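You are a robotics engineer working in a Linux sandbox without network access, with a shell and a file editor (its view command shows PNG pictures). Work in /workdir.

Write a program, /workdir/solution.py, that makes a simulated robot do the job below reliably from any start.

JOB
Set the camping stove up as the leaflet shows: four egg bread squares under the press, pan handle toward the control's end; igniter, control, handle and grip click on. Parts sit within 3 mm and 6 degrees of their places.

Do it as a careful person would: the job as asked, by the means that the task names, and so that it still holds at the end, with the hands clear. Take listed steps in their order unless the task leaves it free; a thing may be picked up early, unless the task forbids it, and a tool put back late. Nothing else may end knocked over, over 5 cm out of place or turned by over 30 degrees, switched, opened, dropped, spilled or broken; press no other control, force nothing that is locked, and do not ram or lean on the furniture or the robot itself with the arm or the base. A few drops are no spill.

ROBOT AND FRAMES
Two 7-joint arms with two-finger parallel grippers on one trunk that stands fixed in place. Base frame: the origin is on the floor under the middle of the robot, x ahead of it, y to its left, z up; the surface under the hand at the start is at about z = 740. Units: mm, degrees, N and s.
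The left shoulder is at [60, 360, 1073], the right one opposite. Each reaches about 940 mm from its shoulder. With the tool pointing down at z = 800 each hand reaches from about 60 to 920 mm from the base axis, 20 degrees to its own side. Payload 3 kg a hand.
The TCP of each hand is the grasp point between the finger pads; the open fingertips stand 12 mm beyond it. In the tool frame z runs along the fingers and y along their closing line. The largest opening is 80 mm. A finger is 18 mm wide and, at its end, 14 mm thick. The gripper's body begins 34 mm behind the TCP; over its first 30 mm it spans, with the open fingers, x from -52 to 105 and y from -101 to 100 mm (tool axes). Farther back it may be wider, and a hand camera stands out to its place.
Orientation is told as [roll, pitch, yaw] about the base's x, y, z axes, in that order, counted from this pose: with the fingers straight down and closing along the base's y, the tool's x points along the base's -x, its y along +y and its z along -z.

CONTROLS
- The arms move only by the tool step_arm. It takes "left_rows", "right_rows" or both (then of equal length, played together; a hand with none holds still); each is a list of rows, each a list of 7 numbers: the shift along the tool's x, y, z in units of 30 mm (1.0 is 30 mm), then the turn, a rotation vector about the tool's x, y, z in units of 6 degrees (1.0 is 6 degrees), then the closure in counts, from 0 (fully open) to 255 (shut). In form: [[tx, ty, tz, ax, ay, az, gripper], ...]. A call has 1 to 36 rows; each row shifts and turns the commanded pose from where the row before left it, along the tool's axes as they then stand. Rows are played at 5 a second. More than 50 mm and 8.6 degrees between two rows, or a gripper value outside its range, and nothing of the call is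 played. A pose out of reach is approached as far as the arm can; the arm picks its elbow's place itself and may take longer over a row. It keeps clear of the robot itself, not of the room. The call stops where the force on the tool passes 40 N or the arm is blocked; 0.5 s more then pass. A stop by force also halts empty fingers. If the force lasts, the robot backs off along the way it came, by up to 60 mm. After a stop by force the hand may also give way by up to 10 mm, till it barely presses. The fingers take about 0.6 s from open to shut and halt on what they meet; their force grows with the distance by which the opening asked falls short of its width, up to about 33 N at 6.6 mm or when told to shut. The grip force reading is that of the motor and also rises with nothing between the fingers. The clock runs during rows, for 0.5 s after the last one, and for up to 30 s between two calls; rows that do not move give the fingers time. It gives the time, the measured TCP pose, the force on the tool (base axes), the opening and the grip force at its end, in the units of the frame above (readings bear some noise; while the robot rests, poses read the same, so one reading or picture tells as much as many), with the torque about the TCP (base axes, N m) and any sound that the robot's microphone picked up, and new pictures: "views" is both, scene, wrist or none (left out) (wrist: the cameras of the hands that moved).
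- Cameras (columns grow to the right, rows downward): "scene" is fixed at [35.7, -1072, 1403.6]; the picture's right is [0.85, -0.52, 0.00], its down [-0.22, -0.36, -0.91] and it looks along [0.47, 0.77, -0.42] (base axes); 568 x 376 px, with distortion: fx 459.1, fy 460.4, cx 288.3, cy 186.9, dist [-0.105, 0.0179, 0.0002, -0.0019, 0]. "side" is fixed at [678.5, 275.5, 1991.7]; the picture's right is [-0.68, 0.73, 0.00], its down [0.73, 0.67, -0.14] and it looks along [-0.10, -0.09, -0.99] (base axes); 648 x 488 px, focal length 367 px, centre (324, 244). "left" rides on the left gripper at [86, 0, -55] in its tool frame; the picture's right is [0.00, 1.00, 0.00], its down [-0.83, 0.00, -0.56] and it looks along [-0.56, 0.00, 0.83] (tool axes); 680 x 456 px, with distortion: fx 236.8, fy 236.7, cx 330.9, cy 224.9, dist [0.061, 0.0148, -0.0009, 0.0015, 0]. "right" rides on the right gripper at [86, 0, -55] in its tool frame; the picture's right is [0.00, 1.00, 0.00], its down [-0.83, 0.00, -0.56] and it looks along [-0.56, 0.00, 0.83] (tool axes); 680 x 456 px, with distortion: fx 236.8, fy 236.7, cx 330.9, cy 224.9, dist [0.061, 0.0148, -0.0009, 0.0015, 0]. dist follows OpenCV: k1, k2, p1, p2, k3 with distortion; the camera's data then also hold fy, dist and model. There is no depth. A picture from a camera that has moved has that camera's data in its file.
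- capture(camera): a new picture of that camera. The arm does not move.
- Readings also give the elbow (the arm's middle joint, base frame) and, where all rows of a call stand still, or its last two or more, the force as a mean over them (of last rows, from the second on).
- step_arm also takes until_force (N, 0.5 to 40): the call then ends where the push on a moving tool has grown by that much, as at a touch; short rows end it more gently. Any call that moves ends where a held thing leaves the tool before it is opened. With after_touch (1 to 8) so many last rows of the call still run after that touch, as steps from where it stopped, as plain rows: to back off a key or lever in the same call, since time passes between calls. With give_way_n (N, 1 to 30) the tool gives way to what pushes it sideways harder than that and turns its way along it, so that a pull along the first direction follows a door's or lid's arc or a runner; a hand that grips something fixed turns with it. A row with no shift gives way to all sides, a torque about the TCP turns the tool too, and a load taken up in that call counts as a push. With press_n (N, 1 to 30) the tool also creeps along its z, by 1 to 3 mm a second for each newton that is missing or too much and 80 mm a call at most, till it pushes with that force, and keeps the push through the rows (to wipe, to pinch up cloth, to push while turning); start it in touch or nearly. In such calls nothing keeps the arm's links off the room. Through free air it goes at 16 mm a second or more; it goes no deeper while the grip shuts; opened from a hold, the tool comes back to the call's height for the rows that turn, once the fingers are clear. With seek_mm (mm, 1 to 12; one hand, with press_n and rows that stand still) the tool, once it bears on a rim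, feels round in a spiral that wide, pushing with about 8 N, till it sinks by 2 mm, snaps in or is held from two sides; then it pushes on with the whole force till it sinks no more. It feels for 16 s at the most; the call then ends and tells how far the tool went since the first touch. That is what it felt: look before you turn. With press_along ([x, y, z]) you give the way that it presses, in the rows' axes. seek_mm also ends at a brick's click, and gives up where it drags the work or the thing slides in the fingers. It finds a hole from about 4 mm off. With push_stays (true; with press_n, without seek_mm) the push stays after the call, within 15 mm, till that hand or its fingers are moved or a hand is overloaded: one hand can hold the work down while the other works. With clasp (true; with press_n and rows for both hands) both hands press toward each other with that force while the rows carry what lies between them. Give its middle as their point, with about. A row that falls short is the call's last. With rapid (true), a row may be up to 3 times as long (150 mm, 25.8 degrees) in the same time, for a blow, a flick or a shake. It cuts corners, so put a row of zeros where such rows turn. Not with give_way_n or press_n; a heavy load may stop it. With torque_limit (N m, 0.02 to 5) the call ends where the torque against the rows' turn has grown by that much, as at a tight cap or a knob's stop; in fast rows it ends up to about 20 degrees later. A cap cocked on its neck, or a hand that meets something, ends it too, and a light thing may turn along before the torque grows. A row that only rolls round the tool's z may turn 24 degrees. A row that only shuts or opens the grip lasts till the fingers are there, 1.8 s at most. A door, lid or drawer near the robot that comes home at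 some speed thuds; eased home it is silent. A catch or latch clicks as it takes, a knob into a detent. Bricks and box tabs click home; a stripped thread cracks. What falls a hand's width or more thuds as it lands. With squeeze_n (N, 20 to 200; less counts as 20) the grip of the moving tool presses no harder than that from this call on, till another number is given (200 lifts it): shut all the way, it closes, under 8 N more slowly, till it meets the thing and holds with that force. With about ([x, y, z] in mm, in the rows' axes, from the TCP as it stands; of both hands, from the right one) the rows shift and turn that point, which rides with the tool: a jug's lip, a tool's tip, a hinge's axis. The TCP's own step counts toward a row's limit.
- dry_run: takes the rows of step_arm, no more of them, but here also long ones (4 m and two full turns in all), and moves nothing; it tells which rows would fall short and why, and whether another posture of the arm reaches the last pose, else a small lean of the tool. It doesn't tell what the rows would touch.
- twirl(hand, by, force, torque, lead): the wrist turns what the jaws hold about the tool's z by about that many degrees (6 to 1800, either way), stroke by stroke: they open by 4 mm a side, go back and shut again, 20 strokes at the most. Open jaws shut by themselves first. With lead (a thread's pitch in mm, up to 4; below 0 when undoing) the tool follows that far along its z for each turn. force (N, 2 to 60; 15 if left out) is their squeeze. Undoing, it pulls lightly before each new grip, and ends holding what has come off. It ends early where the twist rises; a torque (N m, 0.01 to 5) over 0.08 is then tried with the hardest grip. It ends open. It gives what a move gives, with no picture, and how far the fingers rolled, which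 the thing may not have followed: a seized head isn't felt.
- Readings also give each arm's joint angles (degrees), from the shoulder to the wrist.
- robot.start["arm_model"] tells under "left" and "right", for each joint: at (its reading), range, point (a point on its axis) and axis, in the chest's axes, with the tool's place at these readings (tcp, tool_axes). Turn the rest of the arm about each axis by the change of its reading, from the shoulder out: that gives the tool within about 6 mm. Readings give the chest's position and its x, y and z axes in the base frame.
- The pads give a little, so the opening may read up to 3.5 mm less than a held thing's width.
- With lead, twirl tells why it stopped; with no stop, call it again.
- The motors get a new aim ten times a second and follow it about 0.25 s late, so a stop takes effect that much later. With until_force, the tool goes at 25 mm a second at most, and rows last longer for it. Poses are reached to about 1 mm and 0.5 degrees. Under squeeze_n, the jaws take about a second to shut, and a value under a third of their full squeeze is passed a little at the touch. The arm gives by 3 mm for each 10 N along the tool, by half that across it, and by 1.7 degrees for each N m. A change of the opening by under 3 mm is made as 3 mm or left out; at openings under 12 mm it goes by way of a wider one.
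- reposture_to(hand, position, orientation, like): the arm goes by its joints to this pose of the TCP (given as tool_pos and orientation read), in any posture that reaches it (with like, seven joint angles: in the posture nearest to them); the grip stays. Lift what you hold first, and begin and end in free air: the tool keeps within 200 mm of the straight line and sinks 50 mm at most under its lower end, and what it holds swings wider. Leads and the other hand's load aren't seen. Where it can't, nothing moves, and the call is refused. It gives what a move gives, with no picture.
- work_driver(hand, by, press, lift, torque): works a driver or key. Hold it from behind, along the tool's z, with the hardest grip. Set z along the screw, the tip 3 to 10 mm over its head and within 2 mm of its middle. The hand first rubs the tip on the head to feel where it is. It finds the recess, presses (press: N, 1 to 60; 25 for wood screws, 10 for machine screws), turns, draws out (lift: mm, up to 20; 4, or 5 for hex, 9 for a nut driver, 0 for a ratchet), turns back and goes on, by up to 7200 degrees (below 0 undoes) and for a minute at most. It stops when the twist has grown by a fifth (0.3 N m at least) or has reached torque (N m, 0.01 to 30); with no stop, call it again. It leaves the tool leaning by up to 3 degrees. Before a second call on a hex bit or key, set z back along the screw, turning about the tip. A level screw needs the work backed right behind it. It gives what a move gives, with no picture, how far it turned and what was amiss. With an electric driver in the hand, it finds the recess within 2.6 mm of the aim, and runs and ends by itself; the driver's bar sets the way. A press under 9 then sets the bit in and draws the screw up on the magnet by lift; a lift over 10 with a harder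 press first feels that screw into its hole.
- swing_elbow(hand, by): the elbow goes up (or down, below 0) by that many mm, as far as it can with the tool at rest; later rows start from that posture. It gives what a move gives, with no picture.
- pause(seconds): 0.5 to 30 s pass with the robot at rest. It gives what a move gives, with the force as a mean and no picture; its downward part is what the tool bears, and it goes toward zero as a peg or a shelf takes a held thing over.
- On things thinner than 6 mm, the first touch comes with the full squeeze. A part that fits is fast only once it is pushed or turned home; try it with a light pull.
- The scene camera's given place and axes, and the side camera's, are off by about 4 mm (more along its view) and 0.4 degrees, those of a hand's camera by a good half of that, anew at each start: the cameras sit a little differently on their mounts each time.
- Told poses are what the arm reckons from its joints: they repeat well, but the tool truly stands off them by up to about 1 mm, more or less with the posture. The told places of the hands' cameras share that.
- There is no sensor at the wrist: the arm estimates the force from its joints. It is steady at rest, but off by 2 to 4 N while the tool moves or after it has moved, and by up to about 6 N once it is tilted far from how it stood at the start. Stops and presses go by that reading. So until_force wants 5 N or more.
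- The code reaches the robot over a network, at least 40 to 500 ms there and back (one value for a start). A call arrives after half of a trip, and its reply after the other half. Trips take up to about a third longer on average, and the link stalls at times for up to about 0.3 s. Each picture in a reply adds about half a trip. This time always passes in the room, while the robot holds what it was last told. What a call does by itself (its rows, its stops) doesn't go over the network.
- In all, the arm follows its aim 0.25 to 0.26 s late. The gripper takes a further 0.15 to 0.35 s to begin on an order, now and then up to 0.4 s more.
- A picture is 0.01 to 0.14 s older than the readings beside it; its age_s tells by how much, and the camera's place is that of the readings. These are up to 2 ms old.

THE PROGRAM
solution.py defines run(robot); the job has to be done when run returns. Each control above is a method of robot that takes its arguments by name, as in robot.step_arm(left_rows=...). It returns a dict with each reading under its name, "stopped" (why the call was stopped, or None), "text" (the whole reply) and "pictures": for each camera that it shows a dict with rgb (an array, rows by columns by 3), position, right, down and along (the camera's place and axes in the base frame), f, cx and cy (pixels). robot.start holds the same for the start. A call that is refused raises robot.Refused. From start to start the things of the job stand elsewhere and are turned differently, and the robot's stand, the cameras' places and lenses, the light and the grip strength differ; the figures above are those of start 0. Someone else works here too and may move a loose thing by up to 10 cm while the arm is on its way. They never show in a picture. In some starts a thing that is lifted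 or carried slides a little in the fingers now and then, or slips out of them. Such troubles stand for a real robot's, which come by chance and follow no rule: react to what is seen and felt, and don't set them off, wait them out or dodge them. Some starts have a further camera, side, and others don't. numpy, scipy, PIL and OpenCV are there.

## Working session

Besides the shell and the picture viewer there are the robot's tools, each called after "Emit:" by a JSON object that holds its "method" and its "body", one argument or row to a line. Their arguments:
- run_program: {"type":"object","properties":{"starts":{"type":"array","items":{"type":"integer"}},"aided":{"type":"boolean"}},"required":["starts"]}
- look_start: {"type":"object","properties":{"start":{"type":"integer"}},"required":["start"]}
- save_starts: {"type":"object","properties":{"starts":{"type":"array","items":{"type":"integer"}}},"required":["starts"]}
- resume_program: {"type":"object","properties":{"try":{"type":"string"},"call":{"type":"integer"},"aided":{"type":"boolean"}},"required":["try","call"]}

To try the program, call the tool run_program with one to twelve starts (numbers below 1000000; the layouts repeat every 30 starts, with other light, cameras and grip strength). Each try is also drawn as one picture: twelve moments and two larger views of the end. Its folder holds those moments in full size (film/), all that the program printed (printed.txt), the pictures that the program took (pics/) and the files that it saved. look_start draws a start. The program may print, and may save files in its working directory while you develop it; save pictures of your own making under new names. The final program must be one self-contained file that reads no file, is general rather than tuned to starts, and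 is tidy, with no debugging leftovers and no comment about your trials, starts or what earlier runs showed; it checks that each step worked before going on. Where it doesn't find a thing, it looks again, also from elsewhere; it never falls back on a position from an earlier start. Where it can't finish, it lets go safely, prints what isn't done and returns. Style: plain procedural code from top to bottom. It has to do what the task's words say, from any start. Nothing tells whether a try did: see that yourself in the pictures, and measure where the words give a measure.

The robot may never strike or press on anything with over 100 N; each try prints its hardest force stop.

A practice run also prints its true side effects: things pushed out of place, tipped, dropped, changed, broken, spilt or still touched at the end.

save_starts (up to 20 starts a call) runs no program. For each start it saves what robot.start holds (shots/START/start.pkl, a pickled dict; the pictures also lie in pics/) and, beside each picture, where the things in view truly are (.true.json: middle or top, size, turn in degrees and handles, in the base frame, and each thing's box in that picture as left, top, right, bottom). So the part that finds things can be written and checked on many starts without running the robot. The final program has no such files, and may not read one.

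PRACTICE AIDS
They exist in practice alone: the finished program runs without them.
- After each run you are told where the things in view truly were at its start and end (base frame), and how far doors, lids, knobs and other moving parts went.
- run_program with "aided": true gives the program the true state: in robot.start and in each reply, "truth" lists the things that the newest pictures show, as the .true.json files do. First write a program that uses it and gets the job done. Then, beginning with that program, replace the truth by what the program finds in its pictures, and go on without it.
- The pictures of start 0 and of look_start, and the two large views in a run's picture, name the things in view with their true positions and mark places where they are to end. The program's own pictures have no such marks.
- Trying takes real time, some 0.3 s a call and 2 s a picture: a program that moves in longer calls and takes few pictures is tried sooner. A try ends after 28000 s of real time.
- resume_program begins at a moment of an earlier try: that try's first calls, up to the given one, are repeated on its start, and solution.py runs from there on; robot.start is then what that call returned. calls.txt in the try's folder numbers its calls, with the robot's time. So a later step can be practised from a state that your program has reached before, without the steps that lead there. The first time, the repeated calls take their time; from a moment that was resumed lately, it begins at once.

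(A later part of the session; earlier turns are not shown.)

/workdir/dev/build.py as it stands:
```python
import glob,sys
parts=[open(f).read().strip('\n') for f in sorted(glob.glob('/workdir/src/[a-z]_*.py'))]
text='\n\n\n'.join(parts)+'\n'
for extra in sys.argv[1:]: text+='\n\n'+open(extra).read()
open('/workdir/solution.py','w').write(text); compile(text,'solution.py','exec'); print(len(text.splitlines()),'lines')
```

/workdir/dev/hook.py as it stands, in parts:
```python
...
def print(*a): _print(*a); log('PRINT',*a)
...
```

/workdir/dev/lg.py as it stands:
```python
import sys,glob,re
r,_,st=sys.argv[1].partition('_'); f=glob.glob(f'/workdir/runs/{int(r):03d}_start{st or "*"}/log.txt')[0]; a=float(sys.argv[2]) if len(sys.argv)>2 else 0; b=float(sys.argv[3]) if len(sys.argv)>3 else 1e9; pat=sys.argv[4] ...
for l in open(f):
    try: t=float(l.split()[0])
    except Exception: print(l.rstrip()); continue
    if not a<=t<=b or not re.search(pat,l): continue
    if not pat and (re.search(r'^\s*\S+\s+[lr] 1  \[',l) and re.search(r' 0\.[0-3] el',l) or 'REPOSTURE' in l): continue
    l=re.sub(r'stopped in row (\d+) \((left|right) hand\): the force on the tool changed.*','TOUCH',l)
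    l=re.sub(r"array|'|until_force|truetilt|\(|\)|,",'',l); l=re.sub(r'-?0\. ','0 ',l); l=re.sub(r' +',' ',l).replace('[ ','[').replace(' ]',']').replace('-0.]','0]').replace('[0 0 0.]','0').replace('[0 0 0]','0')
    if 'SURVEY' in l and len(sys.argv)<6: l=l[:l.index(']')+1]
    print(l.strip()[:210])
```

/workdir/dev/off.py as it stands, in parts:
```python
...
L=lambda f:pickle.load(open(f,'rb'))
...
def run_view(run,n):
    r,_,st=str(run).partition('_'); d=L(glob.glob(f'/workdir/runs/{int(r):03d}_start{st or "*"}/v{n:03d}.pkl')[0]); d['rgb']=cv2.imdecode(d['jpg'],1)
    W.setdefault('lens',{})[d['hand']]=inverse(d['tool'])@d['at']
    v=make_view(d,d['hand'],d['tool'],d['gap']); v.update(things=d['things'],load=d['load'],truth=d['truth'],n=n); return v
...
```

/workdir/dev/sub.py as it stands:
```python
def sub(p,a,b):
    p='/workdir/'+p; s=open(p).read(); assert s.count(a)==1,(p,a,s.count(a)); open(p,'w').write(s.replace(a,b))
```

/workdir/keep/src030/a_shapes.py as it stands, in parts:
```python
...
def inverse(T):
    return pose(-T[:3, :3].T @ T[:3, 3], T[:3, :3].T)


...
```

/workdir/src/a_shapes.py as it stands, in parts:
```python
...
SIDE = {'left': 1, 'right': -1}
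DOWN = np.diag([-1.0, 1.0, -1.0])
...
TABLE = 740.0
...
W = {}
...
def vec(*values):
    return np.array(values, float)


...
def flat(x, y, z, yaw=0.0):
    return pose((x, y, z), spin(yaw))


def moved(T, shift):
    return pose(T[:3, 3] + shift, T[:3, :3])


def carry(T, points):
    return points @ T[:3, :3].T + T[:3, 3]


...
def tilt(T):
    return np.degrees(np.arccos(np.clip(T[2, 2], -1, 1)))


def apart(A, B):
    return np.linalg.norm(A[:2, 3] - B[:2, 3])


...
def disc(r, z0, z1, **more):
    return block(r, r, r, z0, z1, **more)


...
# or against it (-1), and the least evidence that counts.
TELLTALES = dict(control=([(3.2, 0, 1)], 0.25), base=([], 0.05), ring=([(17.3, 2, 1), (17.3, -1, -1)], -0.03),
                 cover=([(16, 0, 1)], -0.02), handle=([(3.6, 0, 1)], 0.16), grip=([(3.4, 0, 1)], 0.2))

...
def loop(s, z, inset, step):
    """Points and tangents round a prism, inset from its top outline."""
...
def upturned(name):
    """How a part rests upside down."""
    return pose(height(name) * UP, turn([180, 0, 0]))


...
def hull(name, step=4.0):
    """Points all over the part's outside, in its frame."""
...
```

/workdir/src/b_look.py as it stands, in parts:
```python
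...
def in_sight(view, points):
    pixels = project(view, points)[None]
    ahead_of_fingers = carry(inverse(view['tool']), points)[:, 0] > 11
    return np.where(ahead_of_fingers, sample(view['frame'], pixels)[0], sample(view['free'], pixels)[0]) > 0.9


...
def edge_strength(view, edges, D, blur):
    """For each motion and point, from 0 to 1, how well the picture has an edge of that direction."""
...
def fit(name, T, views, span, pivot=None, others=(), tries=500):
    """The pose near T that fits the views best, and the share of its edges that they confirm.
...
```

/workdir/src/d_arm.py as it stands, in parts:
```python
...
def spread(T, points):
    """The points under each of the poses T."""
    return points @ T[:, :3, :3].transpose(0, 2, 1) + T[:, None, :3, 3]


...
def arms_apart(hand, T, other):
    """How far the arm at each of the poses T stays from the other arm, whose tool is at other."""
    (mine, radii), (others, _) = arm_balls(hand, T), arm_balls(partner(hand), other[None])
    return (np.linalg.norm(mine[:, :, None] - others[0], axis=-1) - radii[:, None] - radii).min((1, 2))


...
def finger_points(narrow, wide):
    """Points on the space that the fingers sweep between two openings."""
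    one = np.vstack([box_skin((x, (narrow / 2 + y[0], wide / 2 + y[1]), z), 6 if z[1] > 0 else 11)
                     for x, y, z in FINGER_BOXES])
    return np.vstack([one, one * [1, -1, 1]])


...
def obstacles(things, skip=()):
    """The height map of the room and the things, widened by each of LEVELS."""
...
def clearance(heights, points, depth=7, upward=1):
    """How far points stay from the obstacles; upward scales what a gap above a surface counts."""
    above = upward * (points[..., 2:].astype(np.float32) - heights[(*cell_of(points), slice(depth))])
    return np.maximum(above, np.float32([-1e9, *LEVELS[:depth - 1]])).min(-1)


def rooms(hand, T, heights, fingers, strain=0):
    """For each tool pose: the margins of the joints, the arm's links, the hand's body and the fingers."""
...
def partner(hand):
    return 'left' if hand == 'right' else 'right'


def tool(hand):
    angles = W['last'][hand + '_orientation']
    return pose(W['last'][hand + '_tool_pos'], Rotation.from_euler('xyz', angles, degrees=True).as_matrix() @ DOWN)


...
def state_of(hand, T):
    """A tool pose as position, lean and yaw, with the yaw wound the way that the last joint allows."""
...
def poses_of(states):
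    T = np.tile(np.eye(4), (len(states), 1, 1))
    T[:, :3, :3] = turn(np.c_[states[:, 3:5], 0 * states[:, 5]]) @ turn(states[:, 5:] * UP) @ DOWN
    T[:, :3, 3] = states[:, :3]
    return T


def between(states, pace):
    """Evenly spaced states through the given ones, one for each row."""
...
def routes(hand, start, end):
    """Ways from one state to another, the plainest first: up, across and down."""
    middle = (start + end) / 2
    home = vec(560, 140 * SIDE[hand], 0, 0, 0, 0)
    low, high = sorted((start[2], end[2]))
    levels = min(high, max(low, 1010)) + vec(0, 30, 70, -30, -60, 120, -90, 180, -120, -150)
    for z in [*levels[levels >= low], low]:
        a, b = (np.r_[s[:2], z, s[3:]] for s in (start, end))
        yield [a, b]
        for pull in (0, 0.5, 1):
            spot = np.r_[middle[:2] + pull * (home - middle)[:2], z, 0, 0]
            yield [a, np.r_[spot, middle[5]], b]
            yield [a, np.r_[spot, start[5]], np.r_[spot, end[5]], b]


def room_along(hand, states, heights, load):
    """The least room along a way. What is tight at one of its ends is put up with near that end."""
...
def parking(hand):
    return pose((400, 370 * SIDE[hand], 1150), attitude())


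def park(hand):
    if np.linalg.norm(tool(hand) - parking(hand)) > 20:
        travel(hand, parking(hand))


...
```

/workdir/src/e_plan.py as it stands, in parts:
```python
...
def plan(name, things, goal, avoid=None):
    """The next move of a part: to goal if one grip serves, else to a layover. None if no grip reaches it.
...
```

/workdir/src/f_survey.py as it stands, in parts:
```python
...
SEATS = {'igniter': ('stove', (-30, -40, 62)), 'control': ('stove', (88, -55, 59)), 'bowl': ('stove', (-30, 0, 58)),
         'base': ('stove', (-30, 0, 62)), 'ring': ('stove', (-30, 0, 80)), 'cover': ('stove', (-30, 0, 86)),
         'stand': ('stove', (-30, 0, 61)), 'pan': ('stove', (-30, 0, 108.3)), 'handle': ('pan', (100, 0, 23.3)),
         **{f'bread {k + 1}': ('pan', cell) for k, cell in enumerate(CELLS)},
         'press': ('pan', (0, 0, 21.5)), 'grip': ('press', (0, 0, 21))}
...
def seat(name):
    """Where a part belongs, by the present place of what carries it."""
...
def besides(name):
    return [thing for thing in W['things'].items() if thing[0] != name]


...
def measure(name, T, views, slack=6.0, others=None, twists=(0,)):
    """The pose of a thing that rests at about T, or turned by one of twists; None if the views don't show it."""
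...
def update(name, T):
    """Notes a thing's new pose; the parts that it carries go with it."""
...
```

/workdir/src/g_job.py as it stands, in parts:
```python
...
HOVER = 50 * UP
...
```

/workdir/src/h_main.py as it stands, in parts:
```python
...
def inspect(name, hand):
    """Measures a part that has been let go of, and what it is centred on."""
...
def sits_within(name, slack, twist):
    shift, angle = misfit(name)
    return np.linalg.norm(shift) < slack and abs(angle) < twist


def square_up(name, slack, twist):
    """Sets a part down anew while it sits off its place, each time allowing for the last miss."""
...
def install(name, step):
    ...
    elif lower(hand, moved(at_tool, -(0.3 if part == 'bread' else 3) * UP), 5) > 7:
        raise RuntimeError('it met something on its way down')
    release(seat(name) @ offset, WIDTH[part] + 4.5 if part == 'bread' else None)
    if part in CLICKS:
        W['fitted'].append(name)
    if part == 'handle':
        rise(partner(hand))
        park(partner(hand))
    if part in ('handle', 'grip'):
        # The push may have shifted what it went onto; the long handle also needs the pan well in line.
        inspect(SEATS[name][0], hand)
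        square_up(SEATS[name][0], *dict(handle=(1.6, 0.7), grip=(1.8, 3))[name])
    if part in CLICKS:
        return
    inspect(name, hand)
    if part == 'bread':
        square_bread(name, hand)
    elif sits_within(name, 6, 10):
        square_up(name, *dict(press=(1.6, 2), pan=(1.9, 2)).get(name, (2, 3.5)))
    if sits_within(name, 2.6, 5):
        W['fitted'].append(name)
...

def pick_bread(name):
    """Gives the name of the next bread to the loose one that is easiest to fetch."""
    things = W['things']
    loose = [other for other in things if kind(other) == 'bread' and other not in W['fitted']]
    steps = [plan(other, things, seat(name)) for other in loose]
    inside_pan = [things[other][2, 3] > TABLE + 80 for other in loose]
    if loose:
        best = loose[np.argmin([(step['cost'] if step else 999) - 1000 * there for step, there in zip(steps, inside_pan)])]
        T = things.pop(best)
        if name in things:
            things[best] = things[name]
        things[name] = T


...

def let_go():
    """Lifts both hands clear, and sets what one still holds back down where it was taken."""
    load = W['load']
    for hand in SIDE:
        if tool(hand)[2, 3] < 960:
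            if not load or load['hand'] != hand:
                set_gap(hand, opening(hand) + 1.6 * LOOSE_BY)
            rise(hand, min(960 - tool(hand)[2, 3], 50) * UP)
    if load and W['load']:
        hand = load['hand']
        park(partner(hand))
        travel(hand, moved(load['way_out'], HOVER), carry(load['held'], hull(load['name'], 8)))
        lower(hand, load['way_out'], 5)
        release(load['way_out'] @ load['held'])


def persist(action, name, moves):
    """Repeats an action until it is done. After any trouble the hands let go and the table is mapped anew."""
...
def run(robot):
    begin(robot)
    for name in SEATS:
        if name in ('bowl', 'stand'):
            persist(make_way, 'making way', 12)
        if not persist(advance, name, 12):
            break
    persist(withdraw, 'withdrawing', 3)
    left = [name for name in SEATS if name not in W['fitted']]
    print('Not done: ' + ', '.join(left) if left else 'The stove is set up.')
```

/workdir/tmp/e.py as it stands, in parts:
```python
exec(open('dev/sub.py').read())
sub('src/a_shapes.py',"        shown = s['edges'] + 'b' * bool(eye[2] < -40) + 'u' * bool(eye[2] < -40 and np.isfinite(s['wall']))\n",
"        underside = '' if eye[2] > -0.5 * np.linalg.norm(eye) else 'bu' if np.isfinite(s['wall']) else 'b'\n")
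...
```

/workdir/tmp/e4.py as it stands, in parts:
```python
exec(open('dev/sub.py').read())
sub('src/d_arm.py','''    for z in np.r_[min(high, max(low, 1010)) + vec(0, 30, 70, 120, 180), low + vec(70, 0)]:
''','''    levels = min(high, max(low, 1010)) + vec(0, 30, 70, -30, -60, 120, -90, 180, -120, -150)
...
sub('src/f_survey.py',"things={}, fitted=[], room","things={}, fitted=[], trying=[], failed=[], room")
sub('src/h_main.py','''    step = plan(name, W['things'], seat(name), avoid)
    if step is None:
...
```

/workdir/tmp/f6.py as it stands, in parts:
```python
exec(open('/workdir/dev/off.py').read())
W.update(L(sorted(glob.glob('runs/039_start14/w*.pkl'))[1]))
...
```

Emit:
{"method": "run_program", "body": {
  "starts": [6,12,16],
  "aided": true
}}

```text
start 6: the program ran to its end; ended at 1377 s after 741 calls; force stops 0; side effects: none; picture: runs/040_start6/film.png
truly, at the start (base frame, mm): camping stove middle [637.0, 117.0, 778.0], turned -88.0 degrees; drip bowl middle [590.0, 592.0, 747.0], turned 42.0 degrees; burner base middle [461.0, 94.0, 751.0], turned 50.0 degrees; flame ring middle [611.0, -63.0, 745.0], turned 151.0 degrees; flame cover middle [729.0, -209.0, 747.0], turned 178.0 degrees; pot stand middle [809.0, 572.0, 763.0], turned 5.0 degrees; griddle pan middle [592.0, 362.0, 756.0], turned -4.0 degrees; egg bread square middle [735.0, 292.0, 749.0], turned -87.0 degrees; egg bread square middle [802.0, 173.0, 749.0], turned 153.0 degrees; egg bread square middle [803.0, 95.0, 749.0], turned -79.0 degrees; egg bread square middle [795.0, -23.0, 749.0], turned -102.0 degrees; bread press middle [789.0, 406.0, 757.0], turned -94.0 degrees; igniter middle [817.0, -220.0, 747.0], turned 65.0 degrees; gas control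 middle [544.0, -141.0, 750.0], turned -59.0 degrees; griddle handle middle [754.0, -96.0, 748.0], turned -6.0 degrees; press grip middle [392.0, -113.0, 753.0], turned 59.0 degrees
truly, at the end (base frame, mm): camping stove middle [637.0, 117.0, 778.0], turned -88.0 degrees; drip bowl middle [629.0, 147.0, 805.0], turned 14.0 degrees; burner base middle [629.0, 147.0, 813.0], turned 50.0 degrees; flame ring middle [630.0, 147.0, 825.0], turned -131.0 degrees; pot stand middle [630.0, 147.0, 824.0], turned 92.0 degrees; griddle pan middle [630.0, 130.0, 864.0], turned -88.0 degrees; egg bread square middle [589.0, 183.0, 861.0], turned -178.0 degrees; egg bread square middle [667.0, 111.0, 861.0], turned -178.0 degrees; egg bread square middle [594.0, 109.0, 861.0], turned -178.0 degrees; bread press middle [629.0, 146.0, 887.0], turned -87.0 degrees; igniter middle [589.0, 145.0, 814.0], turned -92.0 degrees; gas control middle [579.0, 27.0, 809.0], turned -89.0 degrees; griddle handle middle [636.0, -5.0, 878.0], turned -88.0 degrees; press grip middle [629.0, 146.0, 905.0], turned 92.0 degrees; white hen egg middle [575.0, -397.0, 775.0], turned -90.0 degrees; brown hen egg middle [575.0, -485.0, 775.0], turned -90.0 degrees
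cover: it is no longer where it was
left []
TRUE MISFIT bowl 0.3, base 0.3, ring 1.1, cover 1.1, stand 1.1/0, pan 0.5/0, bread 1.1/0, bread 1.0/0, bread 1.3/0, bread 1.7/0, press 0.7/1, igniter 0.3, control 0.9/-1, handle 1.8/0, grip 0.7

start 12: the program ran to its end; ended at 1480 s after 739 calls; force stops 1, the hardest at 40 N; side effects: none; picture: runs/040_start12/film.png
truly, at the start (base frame, mm): camping stove middle [642.0, -40.0, 778.0], turned -90.0 degrees; drip bowl middle [590.0, 400.0, 747.0], turned 28.0 degrees; burner base middle [555.0, -328.0, 751.0], turned -101.0 degrees; flame ring middle [379.0, -231.0, 745.0], turned 21.0 degrees; flame cover middle [775.0, -402.0, 747.0], turned 91.0 degrees; pot stand middle [803.0, 435.0, 763.0], turned -6.0 degrees; griddle pan middle [649.0, 180.0, 756.0], turned 1.0 degrees; egg bread square middle [808.0, 74.0, 749.0], turned -79.0 degrees; egg bread square middle [811.0, -7.0, 749.0], turned -94.0 degrees; egg bread square middle [789.0, -108.0, 749.0], turned -95.0 degrees; egg bread square middle [569.0, -214.0, 749.0], turned 34.0 degrees; bread press middle [898.0, 246.0, 757.0], turned -16.0 degrees; igniter middle [708.0, -231.0, 747.0], turned 101.0 degrees; gas control middle [655.0, -226.0, 750.0], turned -122.0 degrees; griddle handle middle [475.0, -182.0, 748.0], turned 105.0 degrees; press grip middle [757.0, -265.0, 753.0], turned 153.0 degrees
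truly, at the end (base frame, mm): camping stove middle [642.0, -40.0, 778.0], turned -90.0 degrees; drip bowl middle [636.0, -10.0, 805.0], turned -31.0 degrees; burner base middle [635.0, -10.0, 813.0], turned -166.0 degrees; flame ring middle [636.0, -10.0, 825.0], turned -20.0 degrees; pot stand middle [636.0, -10.0, 824.0], turned 90.0 degrees; griddle pan middle [634.0, -28.0, 864.0], turned -90.0 degrees; egg bread square middle [597.0, -48.0, 861.0], turned 0.0 degrees; egg bread square middle [597.0, 27.0, 861.0], turned 90.0 degrees; egg bread square middle [672.0, -48.0, 861.0], turned -90.0 degrees; bread press middle [634.0, -10.0, 887.0], turned 90.0 degrees; gas control middle [580.0, -128.0, 809.0], turned -90.0 degrees; griddle handle middle [634.0, -163.0, 878.0], turned -90.0 degrees; press grip middle [634.0, -10.0, 905.0], turned 44.0 degrees
ring it is no longer in the hand
base it is no longer in the hand
stand: it is no longer in the hand
pan: it is no longer in the hand
handle: the left arm was stopped: stopped in row 2 (left hand): the force on the tool passed its limit at 40 N (the readings are from after the stop); the commanded pose is now the measured one
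bread 3: it is no longer in the hand
left []
TRUE MISFIT bowl 1.0, base 0.0, ring 1.0, cover 1.0, stand 1.0/-0, pan 1.8/0, bread 0.6/0, bread 1.7/-0, bread 0.7/-0, bread 0.7/0, press 1.0/-0, igniter 0.0, control 0.0/0, handle 1.8/0, grip 1.0

start 16: the program ran to its end; ended at 1515 s after 751 calls; force stops 0; side effects: none; picture: runs/040_start16/film.png
truly, at the start (base frame, mm): camping stove middle [647.0, -14.0, 778.0], turned -88.0 degrees; drip bowl middle [614.0, 468.0, 747.0], turned 75.0 degrees; burner base middle [582.0, -258.0, 751.0], turned -89.0 degrees; flame ring middle [473.0, 38.0, 745.0], turned -1.0 degrees; flame cover middle [730.0, -331.0, 747.0], turned -11.0 degrees; pot stand middle [871.0, 454.0, 763.0], turned 97.0 degrees; griddle pan middle [533.0, 228.0, 756.0], turned -11.0 degrees; egg bread square middle [796.0, 134.0, 749.0], turned -65.0 degrees; egg bread square middle [799.0, 59.0, 749.0], turned -91.0 degrees; egg bread square middle [792.0, -22.0, 749.0], turned -88.0 degrees; egg bread square middle [797.0, -101.0, 749.0], turned -81.0 degrees; bread press middle [770.0, 276.0, 757.0], turned -78.0 degrees; igniter middle [544.0, -182.0, 747.0], turned 125.0 degrees; gas control middle [766.0, -251.0, 750.0], turned -78.0 degrees; griddle handle middle [691.0, -180.0, 748.0], turned 168.0 degrees; press grip middle [649.0, -271.0, 753.0], turned 119.0 degrees
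truly, at the end (base frame, mm): camping stove middle [647.0, -14.0, 778.0], turned -88.0 degrees; drip bowl middle [640.0, 15.0, 805.0], turned 6.0 degrees; burner base middle [639.0, 16.0, 813.0], turned 2.0 degrees; pot stand middle [641.0, 15.0, 824.0], turned -179.0 degrees; griddle pan middle [640.0, 0.0, 864.0], turned -89.0 degrees; egg bread square middle [603.0, -22.0, 861.0], turned 1.0 degrees; egg bread square middle [601.0, 52.0, 861.0], turned 91.0 degrees; egg bread square middle [678.0, -18.0, 861.0], turned 1.0 degrees; bread press middle [639.0, 16.0, 887.0], turned -89.0 degrees; igniter middle [599.0, 15.0, 814.0], turned -20.0 degrees; gas control middle [587.0, -104.0, 809.0], turned -90.0 degrees; griddle handle middle [644.0, -135.0, 878.0], turned -88.0 degrees; press grip middle [639.0, 16.0, 905.0], turned -24.0 degrees; white hen egg middle [575.0, -497.0, 775.0], turned -90.0 degrees
handle: it is no longer where it was
handle: there is no free way for the right hand
handle: there is no free way for the right hand
left []
TRUE MISFIT bowl 1.3, base 0.3, ring 0.7, cover 0.7, stand 2.2/-1, pan 1.1/-1, bread 1.2/-1, bread 0.9/-1, bread 1.3/0, bread 2.5/-1, press 0.3/-1, igniter 0.7, control 1.1/-2, handle 0.7/0, grip 0.3
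```

```bash
cd /workdir; python3 dev/lg.py 040_12 0 2000 'PRINT|FLIPPED|LAID|PICK|skip' | cut -c1-150; python3 dev/lg.py 040_16 0 2000 'PRINT|FLIPPED|LAID|PICK|cannot|PLAN (control|grip|handle)' | cut -c1-170; python3 dev/lg.py 040_6 0 2000 'PRINT|FLIPPED|PLAN (control|cover|handle)' | cut -c1-150
```

```text
39.0 pin FLIPPED [0.51 -0.03 0.26 0.01 0.21 0.01 0.03 0.02]
39.0 PICK 1
70.5 PRINT ring it is no longer in the hand
137.1 PRINT base it is no longer in the hand
221.6 FLIPPED grip view 17
262.9 pin FLIPPED [0.59 -0.01 0.28 -0.01 0.12 0.02 0.3 0.03]
716.2 PRINT stand: it is no longer in the hand
830.0 PRINT pan: it is no longer in the hand
995.5 PRINT handle: the left arm was stopped: stopped in row 2 left hand: the force on the tool passed its limit at 40 N the readings are from after t
1199.6 PRINT bread 3: it is no longer in the hand
1479.0 PRINT left []
1479.0 PRINT TRUE MISFIT bowl 1.0 base 0.0 ring 1.0 cover 1.0 stand 1.0/-0 pan 1.8/0 bread 0.6/0 bread 1.7/-0 bread 0.7/-0 bread 0.7/0 press 1.0/-0 ig
35.8 pin FLIPPED [0.18 0.04 0.25 0.02 0.22 0.05 0.0 0.0]
35.8 PICK 2
35.8 cannot lay control
88.9 LAID grip [[397.0 -118.0 754.0] 167.0 78 [732.0 776.0]]
279.8 PLAN control right final c0.7 take [765.9 -251. 755. -4.2 2.7 57.6] put [586.6 -104. 814. -3.6 3.4 46.6]
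441.0 PLAN grip left layover c20.4 take [404.4 -113.2 759. -27.9 37.8 36.4] put [402.5 107. 763.4 -29. 0 -90]
633.0 PLAN handle right layover c16.6 take [741.8 -192.6 755.4 2.1 9.8 -12.4] put [782.6 -259. 755.4 -5. 8.7 30]
752.6 PLAN handle right final c0.7 take [783.1 -258.8 754.7 -2.5 4.3 30.3] put [644. -84.8 886.3 -5. -0.1 91.7]
776.9 PRINT handle: it is no longer where it was
823.1 PLAN handle right layover c26.3 take [658.3 -254. 754.7 -1.6 4.7 18.9] put [470.1 266.6 754.7 2.5 4.3 -30]
851.1 PRINT handle: there is no free way for the right hand
904.4 PLAN handle right layover c26.3 take [658. -253.5 754.7 -1.6 4.7 18.6] put [470.1 266.6 754.7 2.5 4.3 -30]
931.9 PRINT handle: there is no free way for the right hand
985.5 PLAN handle right layover c26.6 take [659.1 -253.4 754. 0 0 199.2] put [469.8 266.8 754. 0 0 150]
1038.7 PLAN handle right final c3.7 take [552.8 218.2 754. 0 0 -29.9] put [642.5 -85.3 885.6 0 0 91.6]
1441.5 PLAN grip right final c0.8 take [403.5 104.4 762. -4.3 2.5 60] put [639.6 16.4 912.8 3.4 3.6 -43.5]
1513.8 PRINT left []
1513.8 PRINT TRUE MISFIT bowl 1.3 base 0.3 ring 0.7 cover 0.7 stand 2.2/-1 pan 1.1/-1 bread 1.2/-1 bread 0.9/-1 bread 1.3/0 bread 2.5/-1 press 0.3/-1 igniter 0.7 control 
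30.2 PLAN cover right final c1.2 take [728.4 -208.4 757. -3.5 3.5 45.] put [628.7 146.6 843. 2.3 4.4 -27.6]
106.8 FLIPPED cover view 11
106.8 PLAN control left final c1.4 take [543.6 -141. 755. 2.4 4.4 -28.6] put [578.7 26.3 814. 4.2 2.7 -57.6]
171.9 FLIPPED control view 15
171.9 PLAN handle right layover c18.7 take [765.9 -97.7 754. 0 0 -6.1] put [691.5 -167.5 754. 0 0 180]
245.3 FLIPPED handle view 19
402.0 PLAN control right layover c99.0 take [688.3 33.5 812.8 0 0 0] put False
485.6 PLAN control right final c0.3 take [689.4 35.5 812.8 -2.6 4.2 31.9] put [579.5 26.9 814. -2.7 4.2 32.4]
651.8 PLAN cover left layover c99.0 take [457.5 -26. 754.7 1.3 4.8 -15.] put False
717.6 PLAN cover left final c1.0 take [675.1 -127.3 757. -2.5 -4.3 -210] put [629.3 146.8 843. 2.3 4.4 -27.6]
741.1 PLAN cover right layover c99.0 take [673.6 -125.8 754.7 0 5. 0] put False
762.6 PRINT cover: it is no longer where it was
803.3 PLAN cover left final c1.0 take [675.2 -127.1 757. -2.5 -4.3 -210] put [628.8 147. 843. 2.3 4.4 -27.6]
855.3 PLAN handle left layover c99.0 take [535. -114.4 754.7 -4.4 2.5 60.5] put False
1003.3 PLAN handle right final c2.5 take [622. -127.1 755.4 0 10 179.7] put [634. 46.5 887. 10 0.3 91.9]
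1376.7 PRINT left []
1376.7 PRINT TRUE MISFIT bowl 0.3 base 0.3 ring 1.1 cover 1.1 stand 1.1/0 pan 0.5/0 bread 1.1/0 bread 1.0/0 bread 1.3/0 bread 1.7/0 press 0.7/1 ignite
```

```bash
cd /workdir && python3 dev/lg.py 040_12 930 1000 | cut -c1-200 | tail -32; echo; python3 dev/lg.py 040_6 700 765 | cut -c1-170
```

```text
947.5 fit handle v [85] s=0.56 d [0.9 0.2 0] [0 0 0.4] | err [0.1 -0.2] z 0.0 yaw -0.3 0
952.2 r 9 {: 7} [489.4 -231.8 756.1] F [-1.3 -0.4 -0.3] gap 38.8 0.0 el9
953.6 r 1 [489.4 -231.8 756.2] F [-1.2 -0.6 -0.2] gap 22.8 33.5 el9
955.4 load handle prior | err [0.7 -0.3] z 0.7 yaw -0.6 0 gap 22.8
955.4 fit handle v [86] s=0.51 d [-0.4 0.9 -0.2] [-0.5 0.2 0.7] | err [-0.4 0.4] z 0.5 yaw 0.1 0
955.4 fit handle v [86] s=0.58 d [-0.4 2. -0.8] [-5.6 -1.6 0.2] | err [0.1 1.4] z -0.1 yaw -0.3 0
965.3 load handle prior | err [-0.7 1.8] z 0.9 yaw -0.0 0 gap 22.8
965.3 fit handle v [87] s=0.52 d [0.1 -0.9 -0.2] [0.6 -0.2 0.2] | err [-0.4 0.8] z 0.7 yaw 0.2 0
965.3 fit handle v [87] s=0.51 d [0 -1.9 -0.8] [1.8 0 0.3] | err [-0.5 -0.1] z 0.1 yaw 0.3 0
965.3 fit pan v [87] s=0.61 d [1.2 0.2 0] [0 0 -0.4] | err [1. 0.7] z 0.3 yaw -0.4 0
967.5 l 1 [400.1 370.5 1150.3] F [0.8 0.1 -1.3] gap 0.0 26.3 el11
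980.0 l 9 {: 6} [590.4 29.1 866.0] F [2.5 -0.4 0.3] gap 0.0 26.4 el23 TOUCH
982.0 l 6 {press_n: 20 push_stays: True} [590.3 29.1 865.9] F [-0.4 -0.4 19.9] gap 0.0 26.7 el24
982.0 load handle prior | err [-0.2 1.7] z 0.1 yaw 0.0 0 gap 22.8
982.0 fit handle v [88] s=0.52 d [0 -1.3 -0.3] [0.4 0.3 0.2] | err [0 0.4] z -0.2 yaw 0.3 0
982.0 fit handle v [88] s=0.46 d [-0.1 -2.2 -0.9] [1.2 0.4 0.3] | err [-0.1 -0.5] z -0.8 yaw 0.3 0
982.0 fit pan v [88] s=0.61 d [0 -0.4 0] 0 | err [0.9 0.3] z 0.3 yaw -0.4 0
986.6 r 9 {: 6} [634.9 -110.0 886.6] F [-1.5 0.2 1.1] gap 22.8 33.7 el1
988.6 r 6 {press_n: 10} [634.5 -110.3 886.4] F [-0.9 1.6 10.0] gap 22.6 34.0 el0
990.6 r 6 {press_n: 15} [634.4 -110.1 885.4] F [-2.7 1.5 14.7] gap 22.6 34.4 el1 snap
995.5 l 5 [590.5 29.6 866.0] F [1.0 0.4 1.3] gap 10.0 0.2 el24 stopped in row 2 left hand: the force on the tool passed its limit at 40 N the readings are from after the
995.5 PRINT handle: the left arm was stopped: stopped in row 2 left hand: the force on the tool passed its limit at 40 N the readings are from after the stop; the commanded pose is now the measured on

711.0 load cover prior | err [-1.3 -0.9] z 0.0 yaw 0.0 0 gap 54.9
711.0 fit cover v [59] s=0.63 d [0.5 0.3 0.2] 0 | err [-0.8 -0.6] z 0.2 yaw 0.0 0
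711.0 fit cover v [59] s=0.66 d [0.6 0.3 0.2] [0.1 -0.1 0] | err [-0.7 -0.6] z 0.2 yaw 0.0 0
715.0 r 8 {: 5} [675.5 -127.5 756.7] F [1.0 0.6 0.2] gap 54.9 35.0 el19 TOUCH
717.6 fit cover v [60] s=0.49 d [0.3 0 0] 0 | err [-0.7 -0.5] z 0.0 yaw 0.0 0
717.6 PLAN cover left final c1.0 take [675.1 -127.3 757. -2.5 -4.3 -210] put [629.3 146.8 843. 2.3 4.4 -27.6]
741.1 fit cover v [61] s=0.41 d [1.5 0.2 0] 0 | err [0.8 -0.3] z 0.0 yaw 0.0 0
741.1 fit cover v [61] s=0.41 d 0 0 | err [0.8 -0.3] z 0.0 yaw 0.0 0
741.1 fit cover v [61] s=0.36 d [-3.4 1.5 0] 0 | err [-2.6 1.2] z 14.0 yaw 0.0 0
741.1 PLAN cover right layover c99.0 take [673.6 -125.8 754.7 0 5. 0] put False
762.6 fit cover v [62] s=0.30 d [5.4 -2.1 0] 0 | err [2.8 -0.9] z 14.0 yaw 0.0 0
762.6 PRINT cover: it is no longer where it was
```

```bash
cd /workdir && ls runs/040_start12 | grep -v pkl; grep -n -E "^ *[0-9]+ .*(98[0-9]|99[0-9])\.[0-9]" runs/040_start12/calls.txt | cut -c1-260 | head -20; grep -n "  l \|  r " runs/040_start12/log.txt | awk '$2>985 && $2<1003' | cut -c1-420
```

```text
calls.txt
film
film.png
log.txt
pics
printed.txt
solution.py
477:477 980.0 s step_arm
478:478 982.0 s step_arm
479:479 982.2 s capture
480:480 984.0 s step_arm
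481:481 986.6 s step_arm
482:482 988.6 s step_arm
483:483 990.6 s step_arm
484:484 992.6 s step_arm
485:485 994.4 s step_arm
486:486 995.5 s step_arm
487:487 996.9 s step_arm
488:488 998.7 s step_arm
489:489 999.9 s step_arm
328: 986.6     r 9 {'until_force': 6} [634.9, -110.0, 886.6] F [-1.5, 0.2, 1.1] gap 22.8 33.7 el1  
329: 988.6     r 6 {'press_n': 10} [634.5, -110.3, 886.4] F [-0.9, 1.6, 10.0] gap 22.6 34.0 el0  
330: 990.6     r 6 {'press_n': 15} [634.4, -110.1, 885.4] F [-2.7, 1.5, 14.7] gap 22.6 34.4 el1 snap 
331: 992.6     r 1  [634.1, -110.2, 885.7] F [-1.5, 0.0, -1.5] gap 32.6 0.1 el1  
332: 995.5     l 5  [590.5, 29.6, 866.0] F [1.0, 0.4, 1.3] gap 10.0 0.2 el24  stopped in row 2 (left hand): the force on the tool passed its limit at 40 N (the readings are from after the 
334: 996.9     l 1  [590.2, 29.6, 866.1] F [0.4, 0.4, 0.6] gap 19.0 0.0 el24  
335: 999.9     r 1  [633.3, -110.7, 926.1] F [-0.4, 0.0, -1.4] gap 42.7 0.0 el2  
```

```bash
cd /workdir && python3 dev/build.py && sed -n 1,25p dev/off.py | cut -c1-220 && cat > tmp/f7.py <<'E'
exec(open('/workdir/dev/off.py').read())
NM={'burner base':'base','flame ring':'ring','flame cover':'cover','gas control':'control','griddle handle':'handle','press grip':'grip'}
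out=[]
for d in sorted(glob.glob('runs/03[4-9]_*')+glob.glob('runs/04*')):
    run=d[5:].replace('start','')
    for f in sorted(glob.glob(d+'/v*.pkl')):
        raw=L(f); tr=raw['truth']
        if not tr or raw['load']: continue
        tr=tr['things'] if isinstance(tr,dict) else tr
        for t in tr:
            n=NM.get(t['name'])
            if not n or 10<t['tilt']<170: continue
            p=raw['tool'][:3,3]
            if n not in raw['things']: continue
            T=raw['things'][n]
            if np.linalg.norm(p-T[:3,3])>(125 if n=='handle' else 85) or T[2,3]>TABLE+85 or np.hypot(*(np.array(t['centre'][:2])-carry(T,vec(51.5*(n=='handle'),0,0))[:2]))>8: continue
            if n in('base','ring','cover','control') and apart(T,raw['things']['stove'])<110 and T[2,3]>TABLE+40 and (n!='control' or apart(T,raw['things']['stove']@flat(88,-55,0))<5): continue
            v=run_view(run,int(f[-7:-4])); W['things']=v['things']
            T=measure(n,T,[v],12)
            if T is None: continue
            T=T@upturned(n) if tilt(T)>90 else T
            (T,up),(tu,ev)=(fit(n,g,[v],(6,6,0,0,0,0),others=besides(n)) for g in (T,T@upturned(n)))
            c=0
            for r,z,sign in TELLTALES[n][0]:
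                points,tangents=loop(disc(r,0,0),z,0,1); edges=carry(tu,points),tangents@tu[:3,:3].T
                s=edge_strength(v,edges,np.eye(4)[None],0.5)[0,in_sight(v,edges[0])]; c+=sign*s.sum()/max(len(s),1)
            out.append((n,t['tilt']>90,up,ev,c,run,f[-7:-4]))
pickle.dump(out,open('tmp/flip.pkl','wb'))
for n in NM.values():
    for fl in (False,True):
        a=np.array([o[2:5] for o in out if o[0]==n and o[1]==fl])
        if len(a): m=a[:,1]+a[:,2]-a[:,0]; print(n,fl,len(a),'least',TELLTALES[n][1],'margin',np.round(np.quantile(m,[0,.1,.5,.9,1]),2).tolist(),'d',np.round(np.quantile(a[:,1]-a[:,0],[0,.5,1]),2).tolist(),'c',np.round(np.quantile(a[:,2],[0,.5,1]),2).tolist())
E
timeout 550 python3 tmp/f7.py
```

```text
1927 lines
# offline helpers: exec the src modules, load survey data
import glob,pickle,sys,time,json,warnings
warnings.simplefilter('ignore')
for f in sorted(glob.glob('/workdir/src/[a-z]_*.py')): exec(compile(open(f).read(),f,'exec'))
np.set_printoptions(suppress=True,precision=2,linewidth=170)
W['fallen']={'igniter'}; W['failed']=[]
L=lambda f:pickle.load(open(f,'rb'))
NAMES={'camping stove':'stove','drip bowl':'bowl','burner base':'base','flame ring':'ring','flame cover':'cover','pot stand':'stand','griddle pan':'pan','egg bread square':'bread','bread press':'press','igniter':'igniter
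def true_pose(t):
    n=NAMES[t['name']]; off={'stove':(0,7,0),'pan':(16.5,0,0),'handle':(51.5,0,0)}.get(n,(0,0,0)); p=np.array(t['centre'],float)-spin(t['yaw'])@off; p[2]=t['foot_top_z'][0]
    return n,flat(*p,t['yaw'])
def truth_of(s):
    things={}
    for f in glob.glob(f'/workdir/shots/{s}/pics/*.true.json'):
        for t in json.load(open(f))['things']: things[(t['name'],tuple(t['centre']))]=t
    return [true_pose(t) for t in things.values() if t['name'] in NAMES]
def tool_of(r,h): return pose(r[h+'_tool_pos'],Rotation.from_euler('xyz',r[h+'_orientation'],degrees=True).as_matrix()@DOWN)
def cal_start(s):
    d=L(f'/workdir/shots/{s}/start.pkl'); W['lens']={}
    for h in SIDE: calibrate(h,d['pictures'][h],tool_of(d,h),d[h+'_finger_gap'])
    return d
def old_view(f,h=None):
    p=L(f); h=p.get('hand',h); at=pose(p['position'],np.c_[p['right'],p['down'],p['along']])
    if 'tool' in p: T=pose(*p['tool'])
    else: T=at@inverse(pose(LENS,np.c_[[0,1,0],[-.82646,0,-.563],[-.563,0,.82646]]))
base False 20 least 0.05 margin [-0.33, -0.32, -0.27, -0.23, -0.15] d [-0.33, -0.27, -0.15] c [0.0, 0.0, 0.0]
base True 1 least 0.05 margin [0.27, 0.27, 0.27, 0.27, 0.27] d [0.27, 0.27, 0.27] c [0.0, 0.0, 0.0]
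ring False 19 least -0.03 margin [-0.39, -0.35, -0.25, -0.17, -0.15] d [-0.18, -0.1, -0.03] c [-0.26, -0.16, -0.03]
ring True 1 least -0.03 margin [0.23, 0.23, 0.23, 0.23, 0.23] d [-0.01, -0.01, -0.01] c [0.23, 0.23, 0.23]
cover False 23 least -0.02 margin [-0.24, -0.18, -0.12, -0.04, 0.01] d [-0.26, -0.14, -0.03] c [0.01, 0.02, 0.04]
cover True 1 least -0.02 margin [0.36, 0.36, 0.36, 0.36, 0.36] d [0.01, 0.01, 0.01] c [0.35, 0.35, 0.35]
control False 20 least 0.25 margin [-0.11, -0.03, 0.06, 0.09, 0.1] d [-0.11, 0.04, 0.08] c [0.0, 0.02, 0.06]
control True 1 least 0.25 margin [0.76, 0.76, 0.76, 0.76, 0.76] d [0.08, 0.08, 0.08] c [0.68, 0.68, 0.68]
handle False 94 least 0.16 margin [-0.2, -0.11, -0.01, 0.02, 0.05] d [-0.2, -0.03, 0.03] c [0.0, 0.01, 0.07]
handle True 2 least 0.16 margin [0.54, 0.55, 0.59, 0.63, 0.64] d [-0.04, -0.03, -0.02] c [0.56, 0.62, 0.68]
grip False 25 least 0.2 margin [-0.34, -0.3, -0.22, -0.18, -0.15] d [-0.36, -0.24, -0.15] c [0.0, 0.02, 0.04]
grip True 1 least 0.2 margin [0.83, 0.83, 0.83, 0.83, 0.83] d [0.25, 0.25, 0.25] c [0.58, 0.58, 0.58]
```

```bash
cd /workdir && python3 - <<'E'
exec(open('dev/sub.py').read())
sub('src/a_shapes.py',"""TELLTALES = dict(control=([(3.2, 0, 1)], 0.25), base=([], 0.05), ring=([(17.3, 2, 1), (17.3, -1, -1)], -0.03),
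                 cover=([(16, 0, 1)], -0.02), handle=([(3.6, 0, 1)], 0.16), grip=([(3.4, 0, 1)], 0.2))""","""TELLTALES = dict(control=([(3.2, 0, 1)], 0.28), base=([], 0.05), ring=([(17.3, 2, 1), (17.3, -1, -1)], 0),
                 cover=([(16, 0, 1)], 0.1), handle=([(3.6, 0, 1)], 0.2), grip=([(3.4, 0, 1)], 0.2))""")
E
cat > tmp/f8.py <<'E'
exec(open('/workdir/dev/off.py').read())
fs=sorted(glob.glob('runs/040_start16/w*.pkl')); print(fs)
W.update(L(fs[2])); W['failed']=[]
step=plan('handle',W['things'],seat('handle')); hand=step['hand']
a=moved(step['source']@step['take'],HOVER); b=moved(step['target']@step['hold'],HOVER)
def setpose(h,T):
    W.setdefault('last',{})[h+'_tool_pos']=T[:3,3]; W['last'][h+'_orientation']=Rotation.from_matrix(T[:3,:3]@DOWN).as_euler('xyz',degrees=True); W['last'][h+'_finger_gap']=22
setpose(hand,a); setpose(partner(hand),parking(partner(hand))); del W['things']['handle']
start,end=state_of(hand,a),state_of(hand,b); print(start,end); heights=obstacles(W['things']); load=carry(inverse(step['hold']),hull('handle',8))
for k,way in enumerate(routes(hand,start,end)):
    if k%7 not in (0,3): continue
    S=between([start,*way,end],15); T=poses_of(S)
    room=np.c_[rooms(hand,T,heights,finger_points(22,22),30),arms_apart(hand,T,tool(partner(hand))),clearance(heights,spread(T,load)).min(1)]
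    print(round(way[0][2]),k%7,room.min(0).round(),room[-1].round(),room_along(hand,S,heights,load))
E
python3 tmp/f8.py
```

```text
['runs/040_start16/w007.pkl', 'runs/040_start16/w018.pkl', 'runs/040_start16/w080.pkl', 'runs/040_start16/w089.pkl', 'runs/040_start16/w098.pkl']
[ 658.26 -253.98  804.74   -1.62    4.73   18.87] [470.05 266.62 804.74   2.5    4.33 -30.  ]
805 0 [  23.   68.  -38. -250.  101.  -90.] [ 31. 176.  97. 156. 101.  50.] -249.779296875
805 3 [  14.   68.  -38. -248.  101.  -84.] [ 31. 176.  97. 156. 101.  50.] -247.95574951171875
835 0 [  24.   98.   -8. -160.   78.  -60.] [ 31. 176.  97. 156. 101.  50.] -159.779296875
835 3 [  17.   98.   -8. -158.   78.  -54.] [ 31. 176.  97. 156. 101.  50.] -157.95574951171875
875 0 [ 24. 137.  26. -40.  43. -20.] [ 31. 176.  97. 156. 101.  50.] -39.779296875
875 3 [ 22. 138.  25. -38.  43. -14.] [ 31. 176.  97. 156. 101.  50.] -37.95574951171875
925 0 [ 24. 144.  39. 110.   4.  30.] [ 31. 176.  97. 156. 101.  50.] 3.5458842914554367
925 3 [ 24. 144.  39. 111.   4.  32.] [ 31. 176.  97. 156. 101.  50.] 3.5458842914554367
985 0 [ 24. 144.  39. 156. -26.  50.] [ 31. 176.  97. 156. 101.  50.] -25.693920825468993
985 3 [ 24. 144.  39. 156. -26.  50.] [ 31. 176.  97. 156. 101.  50.] -25.693920825468993
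805 0 [  23.   68.  -38. -250.  101.  -90.] [ 31. 176.  97. 156. 101.  50.] -249.779296875
805 3 [  14.   68.  -38. -248.  101.  -84.] [ 31. 176.  97. 156. 101.  50.] -247.95574951171875
```

```bash
cd /workdir && python3 - <<'E'
exec(open('dev/sub.py').read())
sub('src/d_arm.py',"""            yield [a, np.r_[spot, start[5]], np.r_[spot, end[5]], b]
""","""            yield [a, np.r_[spot, start[5]], np.r_[spot, end[5]], b]
        for share in (0.2, 0.4):
            yield from ([a, b + share * (a - b)], [a + share * (b - a), b])
""")
E
sed -i 's/if k%7 not in (0,3): continue/if k%11 not in (7,9): continue/' tmp/f8.py; python3 tmp/f8.py | tail -12
```

```text
805 0 [  23.   68.  -38. -250.  101.  -90.] [ 31. 176.  97. 156. 101.  50.] -249.72509765625
805 2 [  23.   68.  -38. -250.  101.  -90.] [ 31. 176.  97. 156. 101.  50.] -249.79449462890625
835 4 [  24.   83.   -8. -160.  101.  -60.] [ 31. 176.  97. 156. 101.  50.] -159.72509765625
835 6 [  24.   76.  -10. -160.  101.  -65.] [ 31. 176.  97. 156. 101.  50.] -159.79449462890625
875 1 [ 24.  99.  26. -40.  94. -20.] [ 31. 176.  97. 156. 101.  50.] -39.72509765625
875 3 [ 24.  85.  12. -40. 101. -36.] [ 31. 176.  97. 156. 101.  50.] -39.79449462890625
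925 5 [ 24. 122.  39. 110.  71.  24.] [ 31. 176.  97. 156. 101.  50.] 24.2354736328125
925 0 [24. 96. 39. 68. 98. -7.] [ 31. 176.  97. 156. 101.  50.] -7.0721435546875
985 2 [ 24. 139.  39. 156.  49.  50.] [ 31. 176.  97. 156. 101.  50.] 48.69648249710275
985 4 [ 24. 103.  39. 156.  85.  14.] [ 31. 176.  97. 156. 101.  50.] 14.167724609375
805 6 [  23.   68.  -38. -250.  101.  -90.] [ 31. 176.  97. 156. 101.  50.] -249.72509765625
805 1 [  23.   68.  -38. -250.  101.  -90.] [ 31. 176.  97. 156. 101.  50.] -249.79449462890625
```

```bash
cd /workdir && python3 - <<'E'
exec(open('dev/sub.py').read())
sub('src/h_main.py','''    if part in ('handle', 'grip'):
        # The push may have shifted what it went onto; the long handle also needs the pan well in line.
        inspect(SEATS[name][0], hand)
        square_up(SEATS[name][0], *dict(handle=(1.6, 0.7), grip=(1.8, 3))[name])
''','')
sub('src/h_main.py','''def pick_bread(name):''','''# The steps that may shift what lies under them: that thing, and the shift and turn that it may have.
RECHECKS = {'handle': ('pan', 1.6, 0.7), 'bread 4': ('pan', 2.3, 1.2), 'grip': ('press', 2.0, 3)}


def pick_bread(name):''')
sub('src/h_main.py','''def let_go():''','''def recheck(name):
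    """Measures the thing onto which a part went, and sets it right if it has shifted."""
    carrier, slack, twist = RECHECKS[name]
    hand = min(SIDE, key=lambda either: apart(tool(either), W['things'][carrier]))
    park(partner(hand))
    inspect(carrier, hand)
    square_up(carrier, slack, twist)
    return True


def let_go():''')
sub('src/h_main.py','''            break
    persist(withdraw''','''            break
        if name in RECHECKS:
            persist(recheck, name, 2)
    persist(withdraw''')
sub('src/h_main.py','''    left = [name for name in SEATS if name not in W['fitted']]
''','''    left = [name for name in SEATS if name not in W['fitted'] or not sits_within(name, 3, 6)]
''')
E
grep -n "def sits_within" -A3 src/h_main.py; python3 dev/build.py dev/hook.py
```

```text
135:def sits_within(name, slack, twist):
136-    shift, angle = misfit(name)
137-    return np.linalg.norm(shift) < slack and abs(angle) < twist
138-
2037 lines
```

```bash
cd /workdir && cp -r src keep/src041
```

```text
(no output)
```

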